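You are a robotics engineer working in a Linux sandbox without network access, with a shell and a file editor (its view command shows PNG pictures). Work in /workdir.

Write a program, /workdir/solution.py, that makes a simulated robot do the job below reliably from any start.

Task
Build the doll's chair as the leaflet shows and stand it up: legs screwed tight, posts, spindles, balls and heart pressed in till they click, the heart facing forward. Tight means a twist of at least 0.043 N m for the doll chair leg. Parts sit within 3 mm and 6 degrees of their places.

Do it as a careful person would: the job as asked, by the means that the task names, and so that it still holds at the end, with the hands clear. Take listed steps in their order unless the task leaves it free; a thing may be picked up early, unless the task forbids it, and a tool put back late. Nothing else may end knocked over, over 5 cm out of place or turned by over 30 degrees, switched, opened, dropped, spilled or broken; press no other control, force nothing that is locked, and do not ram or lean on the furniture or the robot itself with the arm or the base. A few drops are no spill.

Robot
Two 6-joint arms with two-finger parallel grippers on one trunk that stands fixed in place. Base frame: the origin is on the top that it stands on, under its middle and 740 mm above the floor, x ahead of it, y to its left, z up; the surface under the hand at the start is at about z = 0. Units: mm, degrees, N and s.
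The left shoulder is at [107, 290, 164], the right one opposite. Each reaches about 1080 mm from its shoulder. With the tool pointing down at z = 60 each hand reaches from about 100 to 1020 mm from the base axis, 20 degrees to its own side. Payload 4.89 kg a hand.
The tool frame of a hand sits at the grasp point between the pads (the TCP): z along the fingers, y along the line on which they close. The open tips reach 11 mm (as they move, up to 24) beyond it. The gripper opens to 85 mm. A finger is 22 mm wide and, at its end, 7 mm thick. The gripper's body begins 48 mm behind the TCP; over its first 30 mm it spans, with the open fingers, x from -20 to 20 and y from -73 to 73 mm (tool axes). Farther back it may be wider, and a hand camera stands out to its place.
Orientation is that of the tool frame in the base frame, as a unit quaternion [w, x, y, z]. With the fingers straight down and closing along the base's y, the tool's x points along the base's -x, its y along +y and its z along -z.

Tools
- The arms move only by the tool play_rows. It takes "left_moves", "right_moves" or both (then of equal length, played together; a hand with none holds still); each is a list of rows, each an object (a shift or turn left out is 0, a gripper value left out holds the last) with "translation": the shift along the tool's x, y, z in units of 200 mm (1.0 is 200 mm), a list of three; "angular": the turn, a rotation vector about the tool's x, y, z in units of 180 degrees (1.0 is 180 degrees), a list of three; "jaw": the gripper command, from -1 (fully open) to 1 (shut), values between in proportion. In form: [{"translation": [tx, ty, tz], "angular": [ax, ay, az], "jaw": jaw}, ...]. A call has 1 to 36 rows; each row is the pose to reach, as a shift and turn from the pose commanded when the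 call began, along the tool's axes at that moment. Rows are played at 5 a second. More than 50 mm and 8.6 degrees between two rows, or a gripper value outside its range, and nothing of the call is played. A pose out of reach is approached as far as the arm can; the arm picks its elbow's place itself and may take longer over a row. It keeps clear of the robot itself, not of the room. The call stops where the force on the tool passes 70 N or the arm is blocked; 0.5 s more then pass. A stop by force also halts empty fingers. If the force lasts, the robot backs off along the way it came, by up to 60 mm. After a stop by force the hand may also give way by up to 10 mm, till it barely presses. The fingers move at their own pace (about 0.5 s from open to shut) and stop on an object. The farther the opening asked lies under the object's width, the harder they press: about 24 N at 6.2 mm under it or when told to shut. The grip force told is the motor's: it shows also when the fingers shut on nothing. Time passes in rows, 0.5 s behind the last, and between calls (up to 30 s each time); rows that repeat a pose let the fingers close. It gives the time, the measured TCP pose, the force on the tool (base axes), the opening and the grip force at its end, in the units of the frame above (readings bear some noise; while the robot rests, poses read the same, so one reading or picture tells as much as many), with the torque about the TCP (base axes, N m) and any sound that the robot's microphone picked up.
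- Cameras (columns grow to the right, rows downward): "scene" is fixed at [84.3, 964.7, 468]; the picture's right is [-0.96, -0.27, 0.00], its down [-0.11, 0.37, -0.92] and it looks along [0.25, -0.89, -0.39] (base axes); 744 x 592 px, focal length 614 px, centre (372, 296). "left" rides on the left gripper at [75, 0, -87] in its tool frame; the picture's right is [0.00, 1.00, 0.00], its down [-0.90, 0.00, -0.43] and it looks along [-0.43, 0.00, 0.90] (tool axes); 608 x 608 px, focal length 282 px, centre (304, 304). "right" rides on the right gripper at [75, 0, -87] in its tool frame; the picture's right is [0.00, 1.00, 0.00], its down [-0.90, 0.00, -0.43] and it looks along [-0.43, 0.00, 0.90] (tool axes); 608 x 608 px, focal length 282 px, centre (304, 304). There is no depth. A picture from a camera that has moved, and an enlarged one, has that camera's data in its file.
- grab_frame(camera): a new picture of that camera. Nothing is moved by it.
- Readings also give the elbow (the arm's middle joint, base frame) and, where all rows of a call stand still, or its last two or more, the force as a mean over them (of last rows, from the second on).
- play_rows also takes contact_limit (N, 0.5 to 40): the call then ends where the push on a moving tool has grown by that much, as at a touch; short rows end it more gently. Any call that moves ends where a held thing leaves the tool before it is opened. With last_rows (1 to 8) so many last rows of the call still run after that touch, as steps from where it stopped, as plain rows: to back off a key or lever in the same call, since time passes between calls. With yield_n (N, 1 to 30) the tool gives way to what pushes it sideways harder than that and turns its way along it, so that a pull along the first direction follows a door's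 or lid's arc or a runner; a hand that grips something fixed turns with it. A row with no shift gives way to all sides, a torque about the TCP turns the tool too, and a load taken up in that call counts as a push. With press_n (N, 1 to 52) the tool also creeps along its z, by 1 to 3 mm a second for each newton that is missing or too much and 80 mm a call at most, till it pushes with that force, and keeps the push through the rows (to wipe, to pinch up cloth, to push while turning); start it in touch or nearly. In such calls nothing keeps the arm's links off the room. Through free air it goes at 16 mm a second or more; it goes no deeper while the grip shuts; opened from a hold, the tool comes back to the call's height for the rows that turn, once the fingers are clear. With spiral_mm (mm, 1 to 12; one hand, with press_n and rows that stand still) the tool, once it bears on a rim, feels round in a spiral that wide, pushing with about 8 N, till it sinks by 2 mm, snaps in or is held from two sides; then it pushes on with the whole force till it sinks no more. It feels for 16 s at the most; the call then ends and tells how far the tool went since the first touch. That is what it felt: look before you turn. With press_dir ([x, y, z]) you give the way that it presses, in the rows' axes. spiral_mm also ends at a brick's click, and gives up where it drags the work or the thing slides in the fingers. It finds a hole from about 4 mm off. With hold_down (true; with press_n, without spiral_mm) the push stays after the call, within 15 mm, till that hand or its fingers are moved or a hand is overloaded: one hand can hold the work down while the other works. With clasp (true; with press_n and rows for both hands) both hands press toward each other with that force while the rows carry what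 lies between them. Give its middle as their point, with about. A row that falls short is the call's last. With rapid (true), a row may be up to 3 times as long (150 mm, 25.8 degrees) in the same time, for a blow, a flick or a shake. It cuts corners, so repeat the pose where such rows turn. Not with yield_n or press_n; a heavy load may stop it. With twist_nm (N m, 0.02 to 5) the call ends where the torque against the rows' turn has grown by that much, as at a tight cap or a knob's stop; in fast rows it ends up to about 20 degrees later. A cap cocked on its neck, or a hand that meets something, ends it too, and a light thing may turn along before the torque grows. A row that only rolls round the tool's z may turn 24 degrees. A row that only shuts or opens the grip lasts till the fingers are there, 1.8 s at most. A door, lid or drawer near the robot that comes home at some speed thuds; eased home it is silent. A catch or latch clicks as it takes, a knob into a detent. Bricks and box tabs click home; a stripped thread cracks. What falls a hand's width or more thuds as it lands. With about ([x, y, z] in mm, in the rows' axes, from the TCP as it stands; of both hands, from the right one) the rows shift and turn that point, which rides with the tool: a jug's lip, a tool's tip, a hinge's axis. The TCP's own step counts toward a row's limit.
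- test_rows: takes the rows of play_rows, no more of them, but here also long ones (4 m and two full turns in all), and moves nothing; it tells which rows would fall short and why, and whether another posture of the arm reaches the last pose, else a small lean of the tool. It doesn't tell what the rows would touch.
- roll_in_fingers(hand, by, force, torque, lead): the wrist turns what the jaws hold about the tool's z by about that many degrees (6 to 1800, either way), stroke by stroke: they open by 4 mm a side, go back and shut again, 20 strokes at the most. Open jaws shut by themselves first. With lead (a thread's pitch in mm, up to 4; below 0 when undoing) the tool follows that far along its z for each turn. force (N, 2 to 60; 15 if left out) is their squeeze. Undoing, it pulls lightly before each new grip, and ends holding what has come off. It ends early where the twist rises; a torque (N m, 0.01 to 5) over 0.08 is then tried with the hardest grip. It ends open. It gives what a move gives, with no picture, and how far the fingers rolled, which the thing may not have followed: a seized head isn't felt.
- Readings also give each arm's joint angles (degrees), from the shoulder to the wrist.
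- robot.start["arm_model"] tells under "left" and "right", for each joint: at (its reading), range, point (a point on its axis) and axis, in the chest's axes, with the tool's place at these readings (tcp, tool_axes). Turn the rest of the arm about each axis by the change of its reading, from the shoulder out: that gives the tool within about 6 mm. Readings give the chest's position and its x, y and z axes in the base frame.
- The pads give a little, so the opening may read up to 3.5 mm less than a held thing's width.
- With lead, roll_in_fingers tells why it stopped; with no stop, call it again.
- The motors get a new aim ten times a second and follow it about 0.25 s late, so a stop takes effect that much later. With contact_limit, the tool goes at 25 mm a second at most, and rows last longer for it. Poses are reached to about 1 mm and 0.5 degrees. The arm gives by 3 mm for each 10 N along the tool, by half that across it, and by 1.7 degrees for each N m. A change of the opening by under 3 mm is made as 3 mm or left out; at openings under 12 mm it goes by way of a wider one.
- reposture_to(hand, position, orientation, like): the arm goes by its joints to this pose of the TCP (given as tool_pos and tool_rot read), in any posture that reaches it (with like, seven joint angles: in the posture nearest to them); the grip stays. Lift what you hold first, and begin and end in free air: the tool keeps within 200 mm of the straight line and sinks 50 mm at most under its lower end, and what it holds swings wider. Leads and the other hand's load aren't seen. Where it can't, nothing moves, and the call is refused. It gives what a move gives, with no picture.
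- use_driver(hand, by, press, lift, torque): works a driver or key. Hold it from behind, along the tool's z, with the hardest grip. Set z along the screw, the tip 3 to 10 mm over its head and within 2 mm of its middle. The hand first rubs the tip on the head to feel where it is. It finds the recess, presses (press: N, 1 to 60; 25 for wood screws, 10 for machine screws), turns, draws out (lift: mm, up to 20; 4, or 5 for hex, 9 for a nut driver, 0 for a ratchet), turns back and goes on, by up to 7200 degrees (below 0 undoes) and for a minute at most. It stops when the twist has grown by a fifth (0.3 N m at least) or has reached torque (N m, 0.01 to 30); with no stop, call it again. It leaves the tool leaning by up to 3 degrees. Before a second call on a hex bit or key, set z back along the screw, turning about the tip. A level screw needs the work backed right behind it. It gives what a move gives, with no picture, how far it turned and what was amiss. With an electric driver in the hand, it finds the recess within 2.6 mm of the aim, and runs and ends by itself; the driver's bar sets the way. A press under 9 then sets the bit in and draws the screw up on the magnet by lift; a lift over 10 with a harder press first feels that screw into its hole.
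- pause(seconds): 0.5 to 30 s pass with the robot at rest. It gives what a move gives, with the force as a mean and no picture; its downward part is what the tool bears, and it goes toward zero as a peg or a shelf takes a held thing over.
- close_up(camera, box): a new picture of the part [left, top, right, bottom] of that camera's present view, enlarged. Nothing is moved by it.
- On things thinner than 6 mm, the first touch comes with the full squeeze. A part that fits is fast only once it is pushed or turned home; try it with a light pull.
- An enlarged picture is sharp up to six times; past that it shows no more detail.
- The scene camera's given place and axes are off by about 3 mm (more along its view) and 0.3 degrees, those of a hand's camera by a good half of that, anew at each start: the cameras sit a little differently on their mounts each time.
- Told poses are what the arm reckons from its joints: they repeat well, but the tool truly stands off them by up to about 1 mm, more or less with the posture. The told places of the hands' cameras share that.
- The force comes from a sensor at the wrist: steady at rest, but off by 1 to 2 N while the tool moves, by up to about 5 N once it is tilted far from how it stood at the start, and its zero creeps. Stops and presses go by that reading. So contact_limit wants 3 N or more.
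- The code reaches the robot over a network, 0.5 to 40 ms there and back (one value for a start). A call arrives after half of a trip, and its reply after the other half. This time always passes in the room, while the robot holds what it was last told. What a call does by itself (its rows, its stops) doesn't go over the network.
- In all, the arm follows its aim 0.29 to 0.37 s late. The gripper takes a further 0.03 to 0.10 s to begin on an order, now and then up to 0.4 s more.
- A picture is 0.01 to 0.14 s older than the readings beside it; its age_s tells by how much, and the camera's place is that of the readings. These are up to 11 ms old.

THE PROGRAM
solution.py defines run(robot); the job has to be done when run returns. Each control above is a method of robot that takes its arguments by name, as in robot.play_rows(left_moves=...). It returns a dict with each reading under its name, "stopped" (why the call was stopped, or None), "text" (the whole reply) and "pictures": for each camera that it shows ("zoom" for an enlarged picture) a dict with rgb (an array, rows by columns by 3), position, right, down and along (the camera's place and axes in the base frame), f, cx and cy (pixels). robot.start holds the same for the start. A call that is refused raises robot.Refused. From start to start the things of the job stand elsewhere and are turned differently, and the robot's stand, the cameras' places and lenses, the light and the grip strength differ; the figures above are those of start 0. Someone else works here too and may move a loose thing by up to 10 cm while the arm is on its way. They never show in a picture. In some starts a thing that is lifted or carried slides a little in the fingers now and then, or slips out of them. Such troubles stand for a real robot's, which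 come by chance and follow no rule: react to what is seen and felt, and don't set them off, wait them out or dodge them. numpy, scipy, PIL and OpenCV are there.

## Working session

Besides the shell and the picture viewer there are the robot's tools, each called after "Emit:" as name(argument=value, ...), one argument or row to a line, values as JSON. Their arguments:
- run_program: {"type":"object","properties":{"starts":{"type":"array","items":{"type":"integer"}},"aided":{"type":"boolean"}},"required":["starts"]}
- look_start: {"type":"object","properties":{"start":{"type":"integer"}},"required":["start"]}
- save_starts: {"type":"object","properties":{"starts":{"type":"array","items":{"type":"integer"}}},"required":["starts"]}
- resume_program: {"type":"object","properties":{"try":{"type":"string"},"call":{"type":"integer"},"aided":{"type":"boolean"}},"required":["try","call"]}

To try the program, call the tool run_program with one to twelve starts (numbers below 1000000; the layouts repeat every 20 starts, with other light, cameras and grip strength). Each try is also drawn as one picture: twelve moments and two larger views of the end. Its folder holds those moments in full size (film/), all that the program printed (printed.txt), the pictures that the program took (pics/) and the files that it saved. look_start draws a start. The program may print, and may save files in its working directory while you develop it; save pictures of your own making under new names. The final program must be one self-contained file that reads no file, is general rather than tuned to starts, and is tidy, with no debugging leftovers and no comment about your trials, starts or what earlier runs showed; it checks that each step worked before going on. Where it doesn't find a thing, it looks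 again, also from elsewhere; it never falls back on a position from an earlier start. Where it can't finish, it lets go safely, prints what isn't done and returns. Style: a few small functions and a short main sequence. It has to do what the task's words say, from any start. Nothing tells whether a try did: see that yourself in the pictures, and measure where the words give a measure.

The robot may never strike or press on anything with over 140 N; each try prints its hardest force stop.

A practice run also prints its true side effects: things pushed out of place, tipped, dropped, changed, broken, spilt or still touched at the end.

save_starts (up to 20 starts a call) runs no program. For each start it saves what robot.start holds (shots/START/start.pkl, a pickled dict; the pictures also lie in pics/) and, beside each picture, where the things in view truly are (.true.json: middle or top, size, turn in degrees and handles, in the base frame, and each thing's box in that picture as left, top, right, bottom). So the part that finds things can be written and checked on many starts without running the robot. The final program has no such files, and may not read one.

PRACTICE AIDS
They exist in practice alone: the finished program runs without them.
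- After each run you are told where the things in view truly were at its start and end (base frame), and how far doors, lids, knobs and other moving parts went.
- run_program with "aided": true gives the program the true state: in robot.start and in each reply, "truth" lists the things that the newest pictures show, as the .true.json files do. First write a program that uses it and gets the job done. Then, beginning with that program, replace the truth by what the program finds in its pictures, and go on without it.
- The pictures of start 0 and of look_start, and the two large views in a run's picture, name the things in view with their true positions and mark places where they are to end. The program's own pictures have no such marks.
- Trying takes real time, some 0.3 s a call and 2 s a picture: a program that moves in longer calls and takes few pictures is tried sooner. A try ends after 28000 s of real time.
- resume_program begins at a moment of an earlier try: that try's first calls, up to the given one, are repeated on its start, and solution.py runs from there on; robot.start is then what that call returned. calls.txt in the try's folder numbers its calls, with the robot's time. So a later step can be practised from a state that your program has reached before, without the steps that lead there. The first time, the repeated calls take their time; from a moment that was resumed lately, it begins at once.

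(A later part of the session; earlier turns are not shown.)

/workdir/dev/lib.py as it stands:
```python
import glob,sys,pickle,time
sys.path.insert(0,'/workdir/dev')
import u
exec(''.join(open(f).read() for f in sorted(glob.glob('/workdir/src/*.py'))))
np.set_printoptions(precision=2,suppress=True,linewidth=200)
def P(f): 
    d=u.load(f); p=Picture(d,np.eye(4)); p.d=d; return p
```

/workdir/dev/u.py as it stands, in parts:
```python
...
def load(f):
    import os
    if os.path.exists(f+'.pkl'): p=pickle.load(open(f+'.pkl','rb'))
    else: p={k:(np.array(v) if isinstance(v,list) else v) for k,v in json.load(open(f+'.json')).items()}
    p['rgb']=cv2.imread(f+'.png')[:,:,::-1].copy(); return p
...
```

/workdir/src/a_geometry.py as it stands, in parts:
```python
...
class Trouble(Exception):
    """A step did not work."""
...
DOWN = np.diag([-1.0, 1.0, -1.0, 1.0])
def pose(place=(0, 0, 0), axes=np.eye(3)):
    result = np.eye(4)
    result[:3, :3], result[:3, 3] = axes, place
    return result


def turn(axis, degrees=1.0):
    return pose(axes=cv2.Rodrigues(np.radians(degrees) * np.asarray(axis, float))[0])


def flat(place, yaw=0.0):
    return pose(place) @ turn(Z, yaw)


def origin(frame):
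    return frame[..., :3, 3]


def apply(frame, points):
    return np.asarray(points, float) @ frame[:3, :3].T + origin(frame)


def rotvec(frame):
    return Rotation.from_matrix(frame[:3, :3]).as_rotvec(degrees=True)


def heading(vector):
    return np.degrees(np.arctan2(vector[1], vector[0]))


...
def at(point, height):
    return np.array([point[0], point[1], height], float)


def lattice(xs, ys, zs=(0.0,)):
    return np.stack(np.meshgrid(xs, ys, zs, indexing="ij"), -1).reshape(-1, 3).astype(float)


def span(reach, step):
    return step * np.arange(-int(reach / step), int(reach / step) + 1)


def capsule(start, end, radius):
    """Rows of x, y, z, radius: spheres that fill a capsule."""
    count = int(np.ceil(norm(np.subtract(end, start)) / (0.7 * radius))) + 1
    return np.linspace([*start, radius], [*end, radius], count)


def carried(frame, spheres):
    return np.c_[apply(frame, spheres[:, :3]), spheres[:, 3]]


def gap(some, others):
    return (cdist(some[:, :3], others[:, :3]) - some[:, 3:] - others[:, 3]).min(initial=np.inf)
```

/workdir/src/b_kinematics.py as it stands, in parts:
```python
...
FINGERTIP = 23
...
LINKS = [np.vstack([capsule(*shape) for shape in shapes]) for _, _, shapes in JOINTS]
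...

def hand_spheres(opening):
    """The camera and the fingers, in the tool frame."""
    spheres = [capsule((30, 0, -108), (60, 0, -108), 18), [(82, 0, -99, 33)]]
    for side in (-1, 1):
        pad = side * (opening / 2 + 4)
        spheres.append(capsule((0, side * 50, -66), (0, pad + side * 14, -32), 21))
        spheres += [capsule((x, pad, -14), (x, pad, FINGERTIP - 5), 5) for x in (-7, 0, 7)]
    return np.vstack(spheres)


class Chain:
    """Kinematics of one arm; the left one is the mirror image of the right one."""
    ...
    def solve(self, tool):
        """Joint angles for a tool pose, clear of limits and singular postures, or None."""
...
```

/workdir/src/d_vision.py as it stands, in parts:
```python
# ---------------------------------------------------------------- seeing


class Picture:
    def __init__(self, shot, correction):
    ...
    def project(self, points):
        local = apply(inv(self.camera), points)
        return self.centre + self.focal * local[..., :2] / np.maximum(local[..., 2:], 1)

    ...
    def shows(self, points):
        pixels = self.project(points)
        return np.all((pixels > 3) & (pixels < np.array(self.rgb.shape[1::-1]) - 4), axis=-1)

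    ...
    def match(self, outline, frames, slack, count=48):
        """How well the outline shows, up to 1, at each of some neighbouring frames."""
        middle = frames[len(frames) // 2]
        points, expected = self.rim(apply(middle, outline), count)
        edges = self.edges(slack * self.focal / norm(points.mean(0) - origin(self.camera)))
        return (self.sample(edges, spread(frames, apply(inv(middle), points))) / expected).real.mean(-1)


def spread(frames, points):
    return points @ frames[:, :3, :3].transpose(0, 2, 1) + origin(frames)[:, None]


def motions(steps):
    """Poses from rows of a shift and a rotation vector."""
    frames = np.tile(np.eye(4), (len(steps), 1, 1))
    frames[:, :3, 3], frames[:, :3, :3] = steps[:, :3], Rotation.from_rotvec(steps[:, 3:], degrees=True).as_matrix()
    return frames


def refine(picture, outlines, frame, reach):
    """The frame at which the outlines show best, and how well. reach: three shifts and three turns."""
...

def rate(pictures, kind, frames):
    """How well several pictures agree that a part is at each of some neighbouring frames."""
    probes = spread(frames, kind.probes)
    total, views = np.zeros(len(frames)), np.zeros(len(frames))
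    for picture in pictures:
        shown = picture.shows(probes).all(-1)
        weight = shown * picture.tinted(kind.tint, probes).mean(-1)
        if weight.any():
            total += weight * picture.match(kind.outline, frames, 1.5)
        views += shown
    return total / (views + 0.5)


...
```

```bash
cd /workdir/dev; cat > t4.py <<'E'
from lib import *
S={}
for f in glob.glob('/workdir/runs/*/*.pkl'):
    d=pickle.load(open(f,'rb'))
    if isinstance(d,dict):
        for t in d.get('truth') or []: S.setdefault(t['name'],t)
for k,t in S.items(): print(k,t['centre'],t['size'])
p=P('/workdir/runs/015_start12/s1b')
L=np.array([t['centre'] for t in p.d['truth'] if 'leg' in t['name']]);print(L)
for s in (50,52.5,55,57.5,60,62.5):
    f,sc=refine(p,[lattice((-s,s),(-s,s),(0,20))],flat(at(L.mean(0),0)),(5,5,0,0,0,6)); print(s,origin(f),sc)
E
python3 t4.py
```

```text
doll chair seat [380.0, 186.0, 9.0] [152.0, 136.0, 18.0]
chair top rail [486.0, 145.0, 14.0] [152.0, 16.0, 28.0]
doll chair leg [300.0, 422.0, 65.0] [19.0, 19.0, 110.0]
chair back post [358.0, -4.0, 81.0] [15.0, 15.0, 142.0]
chair spindle [382.0, -42.0, 79.0] [11.0, 11.0, 138.0]
chair ball finial [219.0, 261.0, 13.0] [18.0, 18.0, 26.0]
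wooden heart [267.0, 207.0, 19.0] [32.0, 12.0, 38.0]
chair leaflet [576.0, 56.0, 133.0] [420.0, 193.0, 265.0]
craft stick bundle [615.0, 398.0, 57.0] [60.0, 60.0, 114.0]
spindle holder [304.0, -122.0, 10.0] [170.0, 90.0, 20.0]
doll wagon body [305.0, -651.0, 28.0] [272.0, 110.0, 56.0]
leg holder [238.0, 296.0, 10.0] [110.0, 110.0, 20.0]
wagon axle [418.0, -352.0, 21.0] [18.0, 18.0, 163.0]
[[300. 422.  65.]
 [299. 362.  65.]
 [360. 421.  65.]
 [359. 361.  65.]]
50 [334.5  387.39   0.  ] 0.4599282556559587
52.5 [335.6  386.21   0.  ] 0.4164656126182663
55 [329.55 392.07   0.  ] 0.6153838076537457
57.5 [331.95 394.83   0.  ] 0.585181339325627
60 [328.3  395.63   0.  ] 0.4777707857292881
62.5 [334.6  396.19   0.  ] 0.42366999728735283
```

```bash
cd /workdir; cat > src/c_kit.py <<'E'
# ---------------------------------------------------------------- the kit

TINTS = {  # log(red / green), log(blue / green)
    "white": (0.2, -0.05), "pink": (0.66, 0.22), "wood": (0.45, -0.45), "red": (1.6, 0.28), "blue": (-0.4, 0.4),
}


def lathe(*profile):
    """Points on a turned shape, from pairs of height and radius."""
    angles = np.radians(np.arange(0, 360, 10))
    return np.vstack([np.c_[r * np.cos(angles), r * np.sin(angles), np.full(36, h)] for h, r in profile])


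def bead(height, radius):
    return lathe(*((height + radius * np.sin(a), radius * np.cos(a)) for a in np.radians(span(85, 10))))


def spheres(points, radius):
    return np.c_[points, np.full(len(points), radius)]


@dataclass(eq=False)
class Kind:
    """A sort of thing. Its frame has z upward as it waits and starts at its lowest point."""

    name: str
    tint: str
    outline: np.ndarray  # points whose hull shows as its outline
    probes: np.ndarray  # points that show its tint
    bulk: np.ndarray  # spheres that fill it
    round: bool = False
    head: tuple = ()  # outlines by which to take it,
    foot: tuple = ()  # and to tell how it lies in the hand
    grip: float = 0  # height at which the pads take it,
    depth: float = 0  # and how far beyond the TCP
    width: float = 0  # thickness between the pads
    bore: float = 0  # radius of its hole
    peg: float = 0  # how far it sinks to be home,
    entry: float = 3  # and how far freely once it has found its hole
    aside: tuple = ()  # where to hold it so that the hole is in sight
    slots: tuple = ()  # kinds that stand in it, with their places


LOBES = [apply(pose((x, 0, 30)) @ turn(X, 90), lathe((-4, 8), (4, 8))) for x in (-8, 8)]
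RAIL_HOLES = lattice((-63, 63, 0), [0], [28])

LEG = Kind(
    "leg", "wood", lathe((10, 9), (25, 9.5), (48, 9.5), (110, 7)), lattice([0], [0], (50, 80, 105)),
    capsule((0, 0, 9), (0, 0, 103), 9), round=True, head=(lathe((110, 7)), lathe((75, 8.4), (110, 7))),
    foot=(lathe((10, 9), (25, 9.5)),), grip=94, width=17, bore=5.5, peg=10, aside=(14, 0))
POST = Kind(
    "post", "pink", lathe((12, 6), (130, 5.8)), lattice([0], [0], (50, 90, 125)),
    capsule((0, 0, 6), (0, 0, 136), 6), round=True, head=(lathe((100, 5.9), (130, 5.8)), lathe((130, 3.5), (139, 3.5))),
    foot=(lathe((10, 6.5), (13, 7.5)),), grip=118, width=12, bore=4.4, peg=10, aside=(0, 14))
SPINDLE = Kind(
    "spindle", "white", lathe((12, 4), (130, 3.8)), lattice([0], [0], (50, 90, 125)),
    capsule((0, 0, 4), (0, 0, 134), 4), round=True, head=(lathe((105, 3.8), (130, 3.7)), lathe((130, 2.5), (135, 2.5))),
    foot=(lathe((10, 4.5), (13, 5.5)),), grip=118, width=8, bore=3.4, peg=10, aside=(0, 14))
RAIL = Kind(
    "top rail", "pink", lattice((-76, 76), (-8, 8), (0, 28)), lattice((-48, -20, 20, 48), [0], [20]),
    spheres(lattice(span(68, 8.5), [0], (9, 20)), 9), head=(lattice((-76, 76), (-8, 8), [28]), lathe((28, 4.4)) - 63 * X),
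    foot=(lathe((28, 4.4)) - 63 * X,), grip=14, depth=13, width=16, peg=12, entry=8, aside=(0, 30))
BALL = Kind(
    "ball", "white", bead(17, 9), lattice((-9, 0, 9), (-9, 0, 9), [17]), spheres([17 * Z], 9), round=True,
    head=(bead(17, 9),), foot=(bead(17, 9),), grip=17, depth=17, width=18, bore=4.4, peg=8, aside=(9, 0))
HEART = Kind(
    "heart", "red", np.vstack(LOBES + [lathe((8, 6))]), lattice((-8, 0, 8), [0], [26]),
    spheres(lattice(span(12, 6), [0], (24, 33)), 5), head=LOBES, foot=(LOBES[0], lathe((8, 6))),
    grip=28, depth=12, width=8, bore=3.4, peg=8, aside=(9, 0))
LEG_HOLDER = Kind(
    "leg holder", "wood", lattice((-55, 55), (-55, 55), (0, 20)), lattice(span(45, 45), span(45, 45), [20]),
    spheres(lattice(span(45, 15), span(45, 15), [10]), 11),
    slots=[(LEG, place) for place in lattice((-30, 30), (-30, 30), [10])])
ROD_HOLDER = Kind(
    "spindle holder", "wood", lattice((-85, 85), (-45, 45), (0, 20)), lattice(span(76, 38), span(38, 38), [20]),
    spheres(lattice(span(75, 15), span(35, 17.5), [10]), 11),
    slots=[(POST, (-45, 25, 10)), (POST, (45, 25, 10)), (SPINDLE, (0, 25, 10))]
    + [(SPINDLE, (x, -25, 10)) for x in (-67.5, -22.5, 22.5, 67.5)])

# The seat's frame is in its middle: x along the row of holes, y to the back, z up once it stands.
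SEAT = Kind(
    "seat", "pink", lattice((-76, 76), (-68, 68), (-9, 9)), lattice((-32, 32), (-45, 35)),
    spheres(lattice(span(66, 13), span(58, 14)), 11), width=18)
OVER = turn(X, 180)
UPTURNED, STANDING = pose(9 * Z) @ OVER, pose(109 * Z)
RAIL_PLACE = np.array([0, 58, 129])
PLAN = (  # each part with its frame on the finished chair, in the leaflet's order
    [(LEG, pose(place) @ OVER) for place in lattice((-55, 55), (30, -48), [1])]
    + [(POST, pose((x, 58, -1))) for x in (63, -63)]
    + [(SPINDLE, pose((x, 58, -1))) for x in span(42, 21)]
    + [(RAIL, pose(RAIL_PLACE))]
    + [(kind, pose(RAIL_PLACE + hole - 8 * Z)) for kind, hole in zip((BALL, BALL, HEART), RAIL_HOLES)]
)


@dataclass(eq=False)
class Part:
    kind: Kind
    frame: np.ndarray
    fitted: list = field(default_factory=list)  # items of the plan that it bears

    @property
    def bulk(self):
        return np.vstack([self.kind.bulk] + [carried(socket, kind.bulk) for kind, socket in self.fitted])


E
python3 - <<'E'
s=open('/workdir/src/d_vision.py').read()
i=s.index('def rate(')
s=s[:i]+'''def rate(pictures, kind, frames, slack=1.5):
    """How well several pictures agree that a thing is at each of some neighbouring frames."""
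    probes = spread(frames, kind.probes)
    shown = np.array([picture.shows(probes).all(-1) for picture in pictures])
    weights = shown * np.array([picture.tinted(kind.tint, probes).mean(-1) for picture in pictures])
    likely = weights.sum(0) > 0.55 * shown.sum(0)
    total = np.zeros(len(frames))
    for picture, weight in zip(pictures, weights[:, likely]):
        if weight.any():
            total[likely] += weight * picture.match(kind.outline, frames[likely], slack)
    return total / (shown.sum(0) + 0.5)


def scan(pictures, kind, attitude, count):
    """The likeliest frames on the table for a thing that lies in the given attitude, best first."""
    size = np.ptp(apply(attitude, kind.outline)[:, :2], axis=0).max()
    step, tile = (4, 120) if np.ptp(kind.outline[:, 1]) > 50 else (2, 60)
    middle = kind.probes.mean(0)
    cells = lattice(*(np.arange(*limits, step) for limits in TABLE), [apply(attitude, middle)[2]])
    shown = np.array([picture.shows(cells) for picture in pictures])
    votes = shown & np.array([picture.tinted(kind.tint, cells) for picture in pictures])
    cells = cells[votes.sum(0) > 0.3 * shown.sum(0)]
    tiles = (cells[:, :2] // tile) @ [1000, 1]
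    yaws = [0] if kind.round and attitude[2, 2] > 0.9 else np.arange(0, 180, 150 * step / size)
    found = []
    for number in np.unique(tiles):
        here = cells[tiles == number]
        seeing = [picture for picture in pictures if picture.shows(here).any()]
        for yaw in yaws:
            frames = np.tile(turn(Z, yaw) @ attitude, (len(here), 1, 1))
            frames[:, :3, 3] += here - apply(frames[0], middle)
            ratings = rate(seeing, kind, frames, 0.75 * step)
            found += [(ratings[i], frames[i]) for i in np.flatnonzero(ratings > 0.12)]
    best = []
    for _, frame in sorted(found, key=lambda item: -item[0]):
        if len(best) < count and all(norm(apply(frame - other, middle)) > max(size / 3, 18) for other in best):
            best.append(frame)
    return best


def raised_points(first, second):
    """Points above the table, from the corners that two neighbouring pictures share."""
    greys = [cv2.cvtColor(picture.rgb, cv2.COLOR_RGB2GRAY) for picture in (first, second)]
    corners = cv2.goodFeaturesToTrack(greys[0], 1000, 0.003, 6)
    if corners is None:
        return np.empty((0, 3))
    corners, eye = corners[:, 0], origin(first.camera)
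    rays = first.rays(corners)
    guess = second.project(eye + rays * (60 - eye[2]) / rays[:, 2:]).astype(np.float32)
    options = dict(winSize=(13, 13), maxLevel=3, flags=cv2.OPTFLOW_USE_INITIAL_FLOW)
    there = cv2.calcOpticalFlowPyrLK(*greys, corners, guess.copy(), **options)[0]
    back = cv2.calcOpticalFlowPyrLK(*greys[::-1], there, there + corners - guess, **options)[0]
    others = second.rays(there)
    normals = np.cross(others, np.cross(rays, others))
    points = eye + rays * (normals @ (origin(second.camera) - eye) / (np.sum(normals * rays, 1) + 1e-12))[:, None]
    sound = (norm(back - corners, axis=1) < 0.5) & (norm(second.project(points) - there, axis=1) < 1.5)
    points = points[sound & second.shows(points) & (points[:, 2] > 12) & (points[:, 2] < 300)]
    return points[(cdist(points, points) < 25).sum(1) > 3]


'''
s=s.replace("# ---------------------------------------------------------------- seeing\n","# ---------------------------------------------------------------- seeing\n\nTABLE = ((60, 660), (-420, 760))  # the x and y within which things are looked for\n")
open('/workdir/src/d_vision.py','w').write(s)
E
cat > src/e_arm.py <<'E'
# ---------------------------------------------------------------- moving

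PARKED = np.array([65, -42, 92, 50, 90, 0.0])
ELBOW_ROOM = 28  # what the robot keeps between its own parts
MAST = np.vstack([capsule((0, 0, 30), (0, 0, 70), 55), capsule((-8, 0, 105), (-160, 0, 830), 24)])
NOTHING = np.empty((0, 4))


def glide(start, end, step=45, swing=8):
    """Poses along a straight way."""
    twist, shift = rotvec(inv(start) @ end), origin(end) - origin(start)
    count = int(np.ceil(max(1, norm(shift) / step, norm(twist) / swing)))
    return [pose(shift * share) @ start @ turn(twist, share) for share in np.arange(1, count + 1) / count]


class Arm:
    def __init__(self, shop, name):
        self.shop, self.name = shop, name
        self.chain = Chain(shop.state["arm_model"][name], shop.state["chest position"])
        self.aim = self.tool
        self.correction = np.eye(4)  # of the camera's told place
        self.lens = Picture(shop.robot.grab_frame(camera=name)["pictures"][name], self.correction)
        self.lens.camera = inv(self.tool) @ self.lens.camera
        self.load = self.hold = self.source = None  # the part in hand, its frame in the tool's, where it was taken

    def read(self, key):
        return np.array(self.shop.state[f"{self.name}_{key}"], float)

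    @property
    def tool(self):
        return pose(self.read("tool_pos"), Rotation.from_quat(np.roll(self.read("tool_rot"), -1)).as_matrix())

    @property
    def here(self):
        return pose(origin(self.tool), self.aim[:3, :3])

    @property
    def angles(self):
        return self.read("joint angles")[Chain.TURNING]

    @property
    def opening(self):
        return float(self.read("grip_width"))

    # -- pictures

    def zoom(self, box):
        return Picture(self.shop.robot.close_up(camera=self.name, box=box)["pictures"]["zoom"], self.correction)

    def look(self, point, radius):
        """An enlarged picture of what lies round a point."""
        local, size = apply(inv(self.tool), point), self.lens.rgb.shape[0]
        half = int(np.clip(radius * self.lens.focal / apply(inv(self.lens.camera), local)[2], 50, size // 2))
        column, row = self.lens.project(local).clip(half, size - half).astype(int).tolist()
        return self.zoom([column - half, row - half, column + half, row + half])

    # -- plain moves

    def rows(self, poses, start):
        steps = [inv(start) @ target for target in poses]
        return [{"translation": (origin(s) / 200).tolist(), "angular": (rotvec(s) / 180).tolist()} for s in steps]

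    def play(self, poses, opening=None, **options):
        """Go through the poses; true if a limit among the options ended that early."""
        start = self.here
        for first in range(0, len(poses), 36):
            rows = self.rows(poses[first:first + 36], start)
            if opening is not None:
                rows[0]["jaw"] = 1 - 2 * opening / 85
            reply = self.shop.call("play_rows", **{f"{self.name}_moves": rows}, **options)
            start = self.aim = poses[first:first + 36][-1]
            stopped = reply["stopped"] or ("out of reach" in reply["text"] and "out of reach")
            if stopped:
                rolled = self.aim @ turn(Z, heading((inv(self.aim) @ self.tool)[:, 0]))
                if norm(rotvec(inv(self.aim) @ self.tool)) > 1:
                    self.aim = rolled if norm(rotvec(inv(rolled) @ self.tool)) < 1.5 else self.tool
                break
        self.check_load()
        if stopped and not {"contact_limit", "twist_nm"} & set(options):
            raise Trouble(f"the {self.name} arm was stopped: {stopped}")
        return bool(stopped)

    def move(self, target, step=45, rest=1, **options):
        return self.play(glide(self.here, target, step) + [target] * rest, **options)

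    def shift(self, by, **options):
        return self.move(pose(by) @ self.here, **options)

    def settle(self, target):
        """Go to a pose as exactly as the arm can."""
        for _ in range(3):
            self.move(target, rest=2)
            if np.abs(origin(target - self.tool)).max() < 0.7:
                break

    def touch(self, depth):
        """Go down gently; true if something was met."""
        return self.shift(-depth * Z, step=2, rest=0, contact_limit=3)

    def press(self, force):
        self.play([self.here] * 4, press_n=force, press_dir=(-self.aim[2, :3]).tolist())

    def roll(self, degrees, step=22, **options):
        shares = np.linspace(0, 1, int(abs(degrees) / step) + 2)[1:]
        return self.play([self.here @ turn(Z, degrees * share) for share in [*shares, 1]], **options)

    # -- holding

    def grasp(self, part, width):
        self.play([self.here], opening=0)
        if abs(self.opening - width) > 4.5:
            self.play([self.here], opening=width + 16)
            raise Trouble(f"the fingers missed the {part.kind.name}")
        self.load, self.hold, self.source = part, inv(self.tool) @ part.frame, part.frame

    def check_load(self):
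        if self.load:
            part, self.load.frame = self.load, self.tool @ self.hold
            if self.opening < part.kind.width / 2:
                self.load = None
                raise Trouble(f"the {part.kind.name} slipped out of the fingers")

    def release(self, by=10):
        self.load = None
        self.play([self.here], opening=min(self.opening + by, 85))

    # -- moves that keep clear of things

    def links(self, angles, opening, load=NOTHING):
        shapes = LINKS + [np.vstack([hand_spheres(opening), load])]
        return [carried(frame, shape) for frame, shape in zip(self.chain.frames(angles), shapes)]

    def room(self, angles, obstacles, opening, load=NOTHING, margin=0):
        """The least clearance of the arm in a posture."""
        if angles is None:
            return -np.inf
        links = self.links(angles, opening, load)
        outer, hand = np.vstack(links[2:]), np.vstack(links[5:])
        own = min(gap(hand, np.vstack(links[:2])), gap(links[6], links[2])) - ELBOW_ROOM
        table = np.min(outer[:, 2] - outer[:, 3])
        return min(own, gap(links[1], obstacles), min(gap(outer, obstacles), table) - margin)

    def reaches(self, target):
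        """The robot's own word on a pose near the present one."""
        rows = self.rows([target], self.here)
        return "fall short" not in self.shop.robot.test_rows(**{f"{self.name}_moves": rows})["text"]

    def sweep(self, start, end):
        """Postures between two others, a row apart."""
        tools = [self.chain.tool(angles) for angles in np.linspace(start, end, 9)]
        pace = max(max(norm(origin(b - a)) / 44, norm(rotvec(inv(a) @ b)) / 7.7) for a, b in zip(tools, tools[1:]))
        return list(np.linspace(start, end, int(8 * pace) + 2))

    def route(self, goal, opening):
        """Postures that lead to another: straight up as far as needed, across, and straight down."""
        obstacles = self.shop.obstacles(self)
        load = carried(self.hold, self.load.bulk) if self.load else NOTHING

        def room(angles, margin=0):
            return self.room(angles, obstacles, opening, load, margin)

        def ladder(angles):
            least, tool, rungs = min(room(angles) - 3, 0), self.chain.tool(angles), [angles]
            while len(rungs) < 10 and room(above := self.chain.solve(pose(40 * len(rungs) * Z) @ tool)) > least:
                rungs.append(above)
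            return [rungs[:count] for count in range(1, len(rungs) + 1) if room(rungs[count - 1], 18) > 0]

        ends = sorted(product(ladder(self.angles), ladder(goal)), key=lambda pair: len(pair[0]) + len(pair[1]))
        detours = [[]] + [[np.r_[pan, -25, 85, 60, 90, goal[5]]] for pan in (goal[0], self.angles[0], 20)]
        for detour, (up, down) in product(detours, ends):
            corners = [up[-1], *detour, down[-1]]
            across = [angles for pair in zip(corners, corners[1:]) for angles in self.sweep(*pair)]
            if all(room(angles, 18) > 0 for angles in across):
                return (up + across + down[::-1])[1:]
        raise Trouble(f"the {self.name} arm has no free way")

    def travel(self, target, opening=None):
        goal = self.chain.solve(target)
        if goal is None:
            raise Trouble(f"the {self.name} arm cannot reach {origin(target).round()}")
        postures = self.route(goal, opening or self.opening)
        self.play([self.chain.tool(angles) for angles in postures] + [target], opening)

    def park(self):
        if np.abs(self.angles - PARKED)[:5].max() > 3:
            self.travel(self.chain.tool(np.r_[PARKED[:5], np.clip(self.angles[5] + 40, -150, 150)]))

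    def unfold(self):
        """Bring an arm that reaches backward over its shoulder into the forward posture."""
        frames = self.chain.frames(self.angles)
        if apply(inv(frames[0]), origin(frames[5]))[0] < 70:
            for angles in np.linspace(self.angles, np.r_[self.angles[0], PARKED[1:5], self.angles[5]], 4)[1:]:
                tool = self.chain.tool(angles)
                turned = np.roll(Rotation.from_matrix(tool[:3, :3]).as_quat(), 1)
                self.shop.call("reposture_to", hand=self.name, position=origin(tool).tolist(),
                               orientation=turned.tolist(), like=np.insert(angles, 2, 0).tolist())
            self.aim = tool


class Shop:
    """The robot and what it knows of the table."""

    def __init__(self, robot):
        self.robot, self.state = robot, robot.start
        self.arms = self.left, self.right = Arm(self, "left"), Arm(self, "right")
        self.seat = Part(SEAT, None)
        self.parts = []
        self.clutter = NOTHING
        self.steadying = None  # the arm that holds the standing chair
        self.clicks = 0

    def call(self, control, **arguments):
        self.state = getattr(self.robot, control)(**arguments)
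        self.clicks += any(sound in self.state["text"].partition("heard")[2] for sound in ("snap", "click"))
        return self.state

    @property
    def to_do(self):
        return PLAN[len(self.seat.fitted):]

    def other(self, arm):
        return self.right if arm is self.left else self.left

    def busy(self, arm):
        return arm is self.steadying or arm.load is self.seat

    def use(self, arm):
        """Get the other arm out of this one's way."""
        if not self.busy(self.other(arm)):
            self.other(arm).park()
        return arm

    def things(self, *but):
        return np.vstack([MAST, self.clutter] + [carried(p.frame, p.bulk) for p in self.parts if p not in but])

    def obstacles(self, arm, *but, planned=False):
        """What an arm must keep clear of; when planning ahead, the other one counts as parked unless it is busy."""
        other = self.other(arm)
        angles = PARKED if planned and not self.busy(other) else other.angles
        return np.vstack([self.things(arm.load, *but), np.vstack(other.links(angles, other.opening)) + [0, 0, 0, ELBOW_ROOM]])


E
sed -i 's/^def hand_spheres(opening):/def hand_spheres(opening):/; s/    spheres = \[capsule((30/    shapes = [capsule((30/; s/        spheres.append(/        shapes.append(/; s/        spheres += /        shapes += /; s/    return np.vstack(spheres)/    return np.vstack(shapes)/' src/b_kinematics.py
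cat > src/f_find.py <<'E'
# ---------------------------------------------------------------- finding the parts

LOOKOUTS = (  # rounds of places for the hands to look from
    {"right": [(375, -215), (450, -40)], "left": [(375, 215), (480, 225)]},
    {"left": [(420, 470), (300, 620)], "right": [(300, 60), (400, -380)]},
    {"left": [(330, 80), (560, 420)], "right": [(320, -100), (560, -200)]},
)
HALVES = ([0, 0, 338, 338], [270, 0, 608, 338])  # the parts of a hand's picture that the fingers leave free


def view_from_above(shop, arm, point, distance):
    """Bring a hand's camera over a point, with the least turning."""
    obstacles, views = shop.obstacles(arm, planned=True), []
    for offset, yaw in product((50, 75 + distance / 3), range(0, 360, 30)):
        tool = flat(point, yaw) @ DOWN @ pose((-offset, 0, -distance))
        angles = arm.chain.solve(tool)
        if arm.room(angles, obstacles, arm.opening, margin=20) > 0:
            views.append((offset + np.abs(angles - arm.angles).sum(), tool))
    if not views:
        raise Trouble(f"the {arm.name} hand cannot look at {point.round()}")
    shop.use(arm).travel(min(views, key=lambda view: view[0])[1])


def sight(arm, kind, frame, outlines, reach):
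    """A thing's exact frame from an enlarged picture, or None if it does not show there."""
    points = apply(frame, np.vstack(outlines))
    middle = (points.min(0) + points.max(0)) / 2
    picture = arm.look(middle, norm(points - middle, axis=1).max() + max(reach[:3]))
    frame, score = refine(picture, outlines, frame, reach)
    probes = apply(frame, kind.probes)
    tinted = picture.tinted(kind.tint, probes[picture.shows(probes)])
    return frame if score > 0.3 and tinted.sum() >= len(tinted) / 2 else None


def find_holder(shop, pictures, kind):
    """A holder and the parts that stand in it."""
    options = []
    for frame, yaw in product(scan(pictures, kind, pose(), 4), (0, 180)):
        parts = [Part(inside, frame @ turn(Z, yaw) @ pose(place)) for inside, place in kind.slots]
        near = motions(np.c_[lattice(span(4, 2), span(4, 2)), np.zeros((25, 3))])
        ratings = np.array([rate(pictures, part.kind, part.frame @ near).max() for part in parts])
        standing = [part for part, rating in zip(parts, ratings) if rating > 0.12]
        options.append((ratings.mean() * rate(pictures, kind, frame[None], 3)[0], [Part(kind, frame)] + standing))
    return max(options, key=lambda option: option[0], default=(0, []))[1]


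def find_seat(shop, pictures):
    """The seat; its outline is the same both ways round, its holes and parts are not."""
    standing = shop.seat.frame is not None and shop.seat.frame[2, 2] > 0
    for frame in scan(pictures, SEAT, STANDING if standing else UPTURNED, 1):
        picture = min(pictures, key=lambda p: norm(p.project(origin(frame)) - p.rgb.shape[0] / 2))
        fits = [refine(picture, landmarks(shop, standing), frame @ turn(Z, yaw), (6, 6, 0, 0, 0, 4)) for yaw in (0, 180)]
        shop.seat.frame = max(fits, key=lambda fit: fit[1])[0]
        return [shop.seat]
    return []


def find_loose(shop, pictures, kind):
    """The parts of a kind that stand on the table, each confirmed by a closer look."""
    wanted, parts = sum(kind is item[0] for item in shop.to_do), []
    for frame in scan(pictures, kind, pose(), wanted + 3) if wanted else []:
        if len(parts) < wanted:
            arm = shop.left if origin(frame)[1] > -100 and not shop.busy(shop.left) else shop.right
            view_from_above(shop, arm, origin(frame), 330)
            frame = sight(arm, kind, frame, [kind.outline], (8, 8, 0, 0, 0, 0 if kind.round else 12))
            parts += [] if frame is None else [Part(kind, frame)]
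    return parts


def missing(shop):
    needed = [SEAT] + [kind for kind, _ in shop.to_do]
    return {kind for kind in needed if needed.count(kind) > sum(part.kind is kind for part in shop.parts)}


def look_round(shop, lookouts):
    """Pictures of the table from some places, and points on whatever stands on it."""
    pictures, points = [], [np.empty((0, 3))]
    for name, places in lookouts.items():
        arm = getattr(shop, name)
        for place in places if not shop.busy(arm) else []:
            try:
                shop.use(arm).travel(pose(at(place, 430)) @ DOWN)
            except Trouble:
                continue
            pictures += [arm.zoom(box) for box in HALVES]
            if place == places[-1]:
                arm.shift(-np.sign(place[1]) * 45 * Y, rest=2)
                points += [raised_points(first, arm.zoom(box)) for first, box in zip(pictures[-2:], HALVES)]
    return pictures, np.vstack(points)


def survey(shop):
    """Find all that is still needed, looking from more and more places."""
    held = [arm.load for arm in shop.arms if arm.load] + [shop.seat] * bool(shop.steadying)
    pictures, points = [], np.empty((0, 3))
    for lookouts in LOOKOUTS:
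        more_pictures, more_points = look_round(shop, lookouts)
        pictures, points = pictures + more_pictures, np.vstack([points, more_points])
        shop.parts = held + find_holder(shop, pictures, LEG_HOLDER) + find_holder(shop, pictures, ROD_HOLDER)
        shop.parts += [] if shop.seat in held else find_seat(shop, pictures)
        for kind in (RAIL, BALL, HEART):
            shop.parts += find_loose(shop, pictures, kind)
        known = np.vstack([carried(part.frame, part.bulk) for part in shop.parts]
                          + [spheres([origin(arm.chain.base) for arm in shop.arms], 220)])
        shop.clutter = spheres(points[(cdist(points, known[:, :3]) - known[:, 3]).min(1) > 25], 5)
        if not missing(shop):
            return
    raise Trouble("not found: " + ", ".join(kind.name for kind in missing(shop)))


def hole(kind, socket):
    return apply(socket, lathe((kind.peg, kind.bore)))


def landmarks(shop, standing):
    """Outlines that show from above on the chair as far as it is built, in the seat's frame."""
    kinds = (LEG,) if not standing else (RAIL, BALL, HEART) if len(shop.to_do) < 4 else (POST, SPINDLE)
    return ([SEAT.outline] * 2 + [hole(kind, socket) for kind, socket in shop.to_do if kind in kinds]
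            + [apply(socket, kind.outline) for kind, socket in shop.seat.fitted if kind in kinds])


def sight_chair(shop, arm, outlines=None, reach=(18, 18, 0, 0, 0, 9)):
    frame = sight(arm, SEAT, shop.seat.frame, outlines or landmarks(shop, shop.seat.frame[2, 2] > 0), reach)
    if frame is None:
        raise Trouble("the chair is not where it was")
    shop.seat.frame = frame


def calibrate(shop, arm):
    """Find how a hand's camera sits on its mount, by looking at one hole from several sides."""
    ring = min((hole(*item) for item in shop.to_do if item[0] is LEG),
               key=lambda points: norm(apply(shop.seat.frame, points[0]) - origin(arm.chain.base)))
    tools, places = [], []
    for roll in sorted((-120, 0, 120), reverse=bool(arm.angles[5] > 0)):
        angles = arm.chain.solve(pose(apply(shop.seat.frame, ring.mean(0)) + 150 * Z) @ DOWN)
        if angles is None:
            raise Trouble(f"the {arm.name} hand does not reach the seat")
        shop.use(arm).travel(arm.chain.tool(np.r_[angles[:5], roll]), opening=30)
        sight_chair(shop, arm, [ring], (8, 8, 0, 0, 0, 0))
        tools.append(np.c_[np.eye(2), -arm.tool[:2, :2]])
        places.append(apply(shop.seat.frame, ring.mean(0))[:2])
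    solution, misfit = np.linalg.lstsq(np.vstack(tools), np.ravel(places), rcond=None)[:2]
    if misfit.sum() > 2:
        raise Trouble("the seat moved while it was looked at")
    arm.correction = arm.correction @ pose(np.r_[solution[2:], 0] @ arm.lens.camera[:3, :3])


E
cat > src/g_steps.py <<'E'
# ---------------------------------------------------------------- fitting a part


def grip_of(kind, lean=0):
    """The tool's pose in the frame of a part that it holds."""
    return pose(kind.grip * Z) @ DOWN @ turn(Y, lean) @ pose(-kind.depth * Z)


def ways_home(arm, kind, home, grip, obstacles):
    """The frames, among those that suit a part at its place, which the arm can give it; best first."""
    ways = []
    for spin in range(0, 360, 30 if kind is LEG else 180):
        frame = home @ turn(Z, spin)
        low, high = (arm.chain.solve(pose(rise * Z) @ frame @ grip) for rise in (kind.peg, headroom(kind)))
        if min(arm.room(angles, obstacles, kind.width + 8) for angles in (low, high)) > -3:
            ways.append((np.abs(low - arm.angles).sum(), frame))
    return [frame for _, frame in sorted(ways, key=lambda way: way[0])]


def headroom(kind):
    """How far above its place a part clears its neighbours."""
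    return kind.outline[:, 2].max() + 35


def grips(arm, part, lean, obstacles):
    """Ways to take a part, as its frame turned to suit the hand, each with a merit."""
    kind = part.kind
    for spin in range(0, 360, 15 if kind.round else 180):
        frame = part.frame @ turn(Z, spin)
        low, high = (arm.chain.solve(pose(rise * Z) @ frame @ grip_of(kind, lean)) for rise in (0, 60))
        room = min(arm.room(angles, obstacles, kind.width + 14) for angles in (low, high))
        if room > 1:
            yield min(room, 15) - abs(low[5] - arm.angles[5]) / 60, frame


def choose_grip(shop, kind, socket):
    """An arm, a part and a grip with which that part can be both taken and fitted."""
    for leans in ((0,), (12, -12), (24, -24), (40, -40)):
        for arm in sorted(shop.arms, key=lambda a: abs(a.angles[0] - PARKED[0]), reverse=True):
            around, options = shop.obstacles(arm, planned=True), []
            for part, lean in product(shop.parts, leans if not shop.busy(arm) else ()):
                if part.kind is kind and ways_home(arm, kind, shop.seat.frame @ socket, grip_of(kind, lean), around):
                    obstacles = shop.obstacles(arm, part, planned=True)
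                    options += [(merit, part, frame, lean) for merit, frame in grips(arm, part, lean, obstacles)]
            if options:
                _, part, part.frame, lean = max(options, key=lambda option: option[0])
                return arm, part, grip_of(kind, lean)
    if shop.steadying:
        let_go_of_chair(shop)
        return choose_grip(shop, kind, socket)
    raise Trouble(f"no hand can take a {kind.name}")


def pick(shop, kind, socket):
    arm, part, grip = choose_grip(shop, kind, socket)
    shop.use(arm).travel(pose(60 * Z) @ part.frame @ grip, opening=kind.width + 14)
    frame = sight(arm, kind, part.frame, kind.head, (7, 7, 0, 0, 0, 0 if kind.round else 6))
    if frame is None:
        raise Trouble(f"the {kind.name} is not where it was")
    part.frame = frame
    arm.move(pose(55 * Z) @ frame @ grip, rest=0)
    if arm.move(frame @ grip, step=5, rest=2, contact_limit=6):
        raise Trouble(f"a finger met something at the {kind.name}")
    arm.grasp(part, kind.width)
    arm.shift(20 * Z, step=7, rest=0)
    return arm


def line_up(shop, arm, socket):
    """Carry a part next to its hole and see exactly how both lie. Gives its frame once it is home."""
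    part, kind = arm.load, arm.load.kind
    grip = inv(arm.hold)
    ways = ways_home(arm, kind, shop.seat.frame @ socket, grip, shop.obstacles(arm))
    if not ways:
        raise Trouble(f"the {arm.name} hand cannot bring the {kind.name} to its place")
    socket = inv(shop.seat.frame) @ ways[0]
    beside = socket @ pose((kind.aside[0], kind.aside[1] * np.sign(inv(socket)[1, 3]), 0))
    shop.use(arm).travel(shop.seat.frame @ beside @ pose(headroom(kind) * Z) @ grip)
    sight_chair(shop, arm)
    arm.move(shop.seat.frame @ beside @ pose((kind.peg + 12) * Z) @ grip, step=30)
    if kind.bore:
        if not arm.touch(24):
            raise Trouble(f"the {kind.name} did not meet the chair")
        surface = origin(shop.seat.frame @ socket)[2] + kind.peg
        arm.hold = inv(arm.tool) @ pose((surface - origin(part.frame)[2]) * Z) @ part.frame
        arm.shift(3 * Z, rest=2)
        sight_chair(shop, arm, [hole(kind, socket)], (3, 3, 0, 0, 0, 0))
    seen = sight(arm, kind, part.frame, kind.foot, (8, 2.5, 0, 0, 0, 0))
    if seen is not None:
        arm.hold, part.frame = inv(arm.tool) @ seen, seen
    return shop.seat.frame @ socket


def feel_in(arm, home):
    """Try the hole and the spots round it till the part sinks in."""
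    part, kind = arm.load, arm.load.kind
    mouth = origin(home) + kind.peg * Z
    arm.settle(pose(mouth + 2.5 * Z - origin(part.frame)) @ arm.here)
    start, miss = arm.here, at(mouth - origin(part.frame), 0)
    spots = sorted(lattice(span(4, 1), span(4, 1)), key=lambda spot: norm((spot - miss) @ home[:3, :2] * [0.7, 1]))
    for spot in spots[:30]:
        arm.settle(pose(spot) @ start)
        arm.touch(kind.entry + 4.5)
        if origin(part.frame)[2] < mouth[2] - kind.entry:
            return
        arm.move(pose(spot) @ start, rest=0)
    raise Trouble(f"the {kind.name} did not find its hole")


def screw(shop, arm, home):
    """Turn a leg in, stroke by stroke, till it resists."""
    leg, side = arm.load, arm.chain.mirror[1, 1]
    arm.press(6)
    axis = at(origin(home), origin(leg.frame)[2])
    for stroke in range(9):
        arm.press(1)
        arm.release(12)
        upright = flat(axis + 100 * Z, heading(-arm.aim[:3, 0])) @ DOWN
        arm.move(upright, rest=0)
        arm.roll(-168 - side * arm.angles[5])
        arm.settle(pose(origin(upright), arm.aim[:3, :3]))
        arm.grasp(leg, 16)
        if arm.roll(168 - side * arm.angles[5], step=22 if stroke < 4 else 8, press_n=8, twist_nm=0.06):
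            for _ in range(int(min(170 - side * arm.angles[5], 40) / 8)):
                arm.roll(8, step=4, press_n=12)
                if arm.read("torque")[2] > 0.08:
                    return
    raise Trouble("the leg did not get tight")


def press_home(shop, arm, home):
    """Push a part in till it clicks: through the grip, or else with a fingertip."""
    kind, clicks = arm.load.kind, shop.clicks
    for force in (12, 17, 21):
        arm.press(force)
        if shop.clicks > clicks:
            return
    arm.press(1)
    arm.release()
    top = origin(home) + (np.max(kind.bulk[:, 2] + kind.bulk[:, 3]) + FINGERTIP + 12) * Z
    arm.shift((top - origin(arm.tool)) * Z, step=15)
    arm.move(flat(top, heading(-arm.aim[:3, 0])) @ DOWN @ pose(3 * Y), opening=0, rest=4)
    arm.touch(16)
    for force in (20, 28, 36):
        arm.press(force)
        if shop.clicks > clicks:
            return
    raise Trouble(f"the {kind.name} did not click")


def seat_rail(shop, arm, home):
    arm.touch(8)
    arm.press(12)
    if origin(arm.load.frame - home)[2] > 2:
        raise Trouble("the top rail did not go down")


def fit(shop):
    """Fit the next part of the plan."""
    kind, socket = shop.to_do[0]
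    arm = next((arm for arm in shop.arms if arm.load), None) or pick(shop, kind, socket)
    part = arm.load
    home = line_up(shop, arm, socket)
    feel_in(arm, home)
    {LEG: screw, RAIL: seat_rail}.get(kind, press_home)(shop, arm, home)
    shop.parts.remove(part)
    shop.seat.fitted.append((kind, socket))
    arm.press(1)
    if arm.load:
        arm.release()
    arm.shift(55 * Z, step=20, rest=0)


# ---------------------------------------------------------------- standing the chair up

EDGE_GRIPS = [pose(62 * X, np.c_[side * Y, -side * Z, -X]) for side in (1, -1)]  # in the seat's frame
IN_THE_AIR = pose(100 * Z)


def roll_way(arm, stand, grip):
    """The poses, last first, through which the hand turns the chair over; and that roll."""
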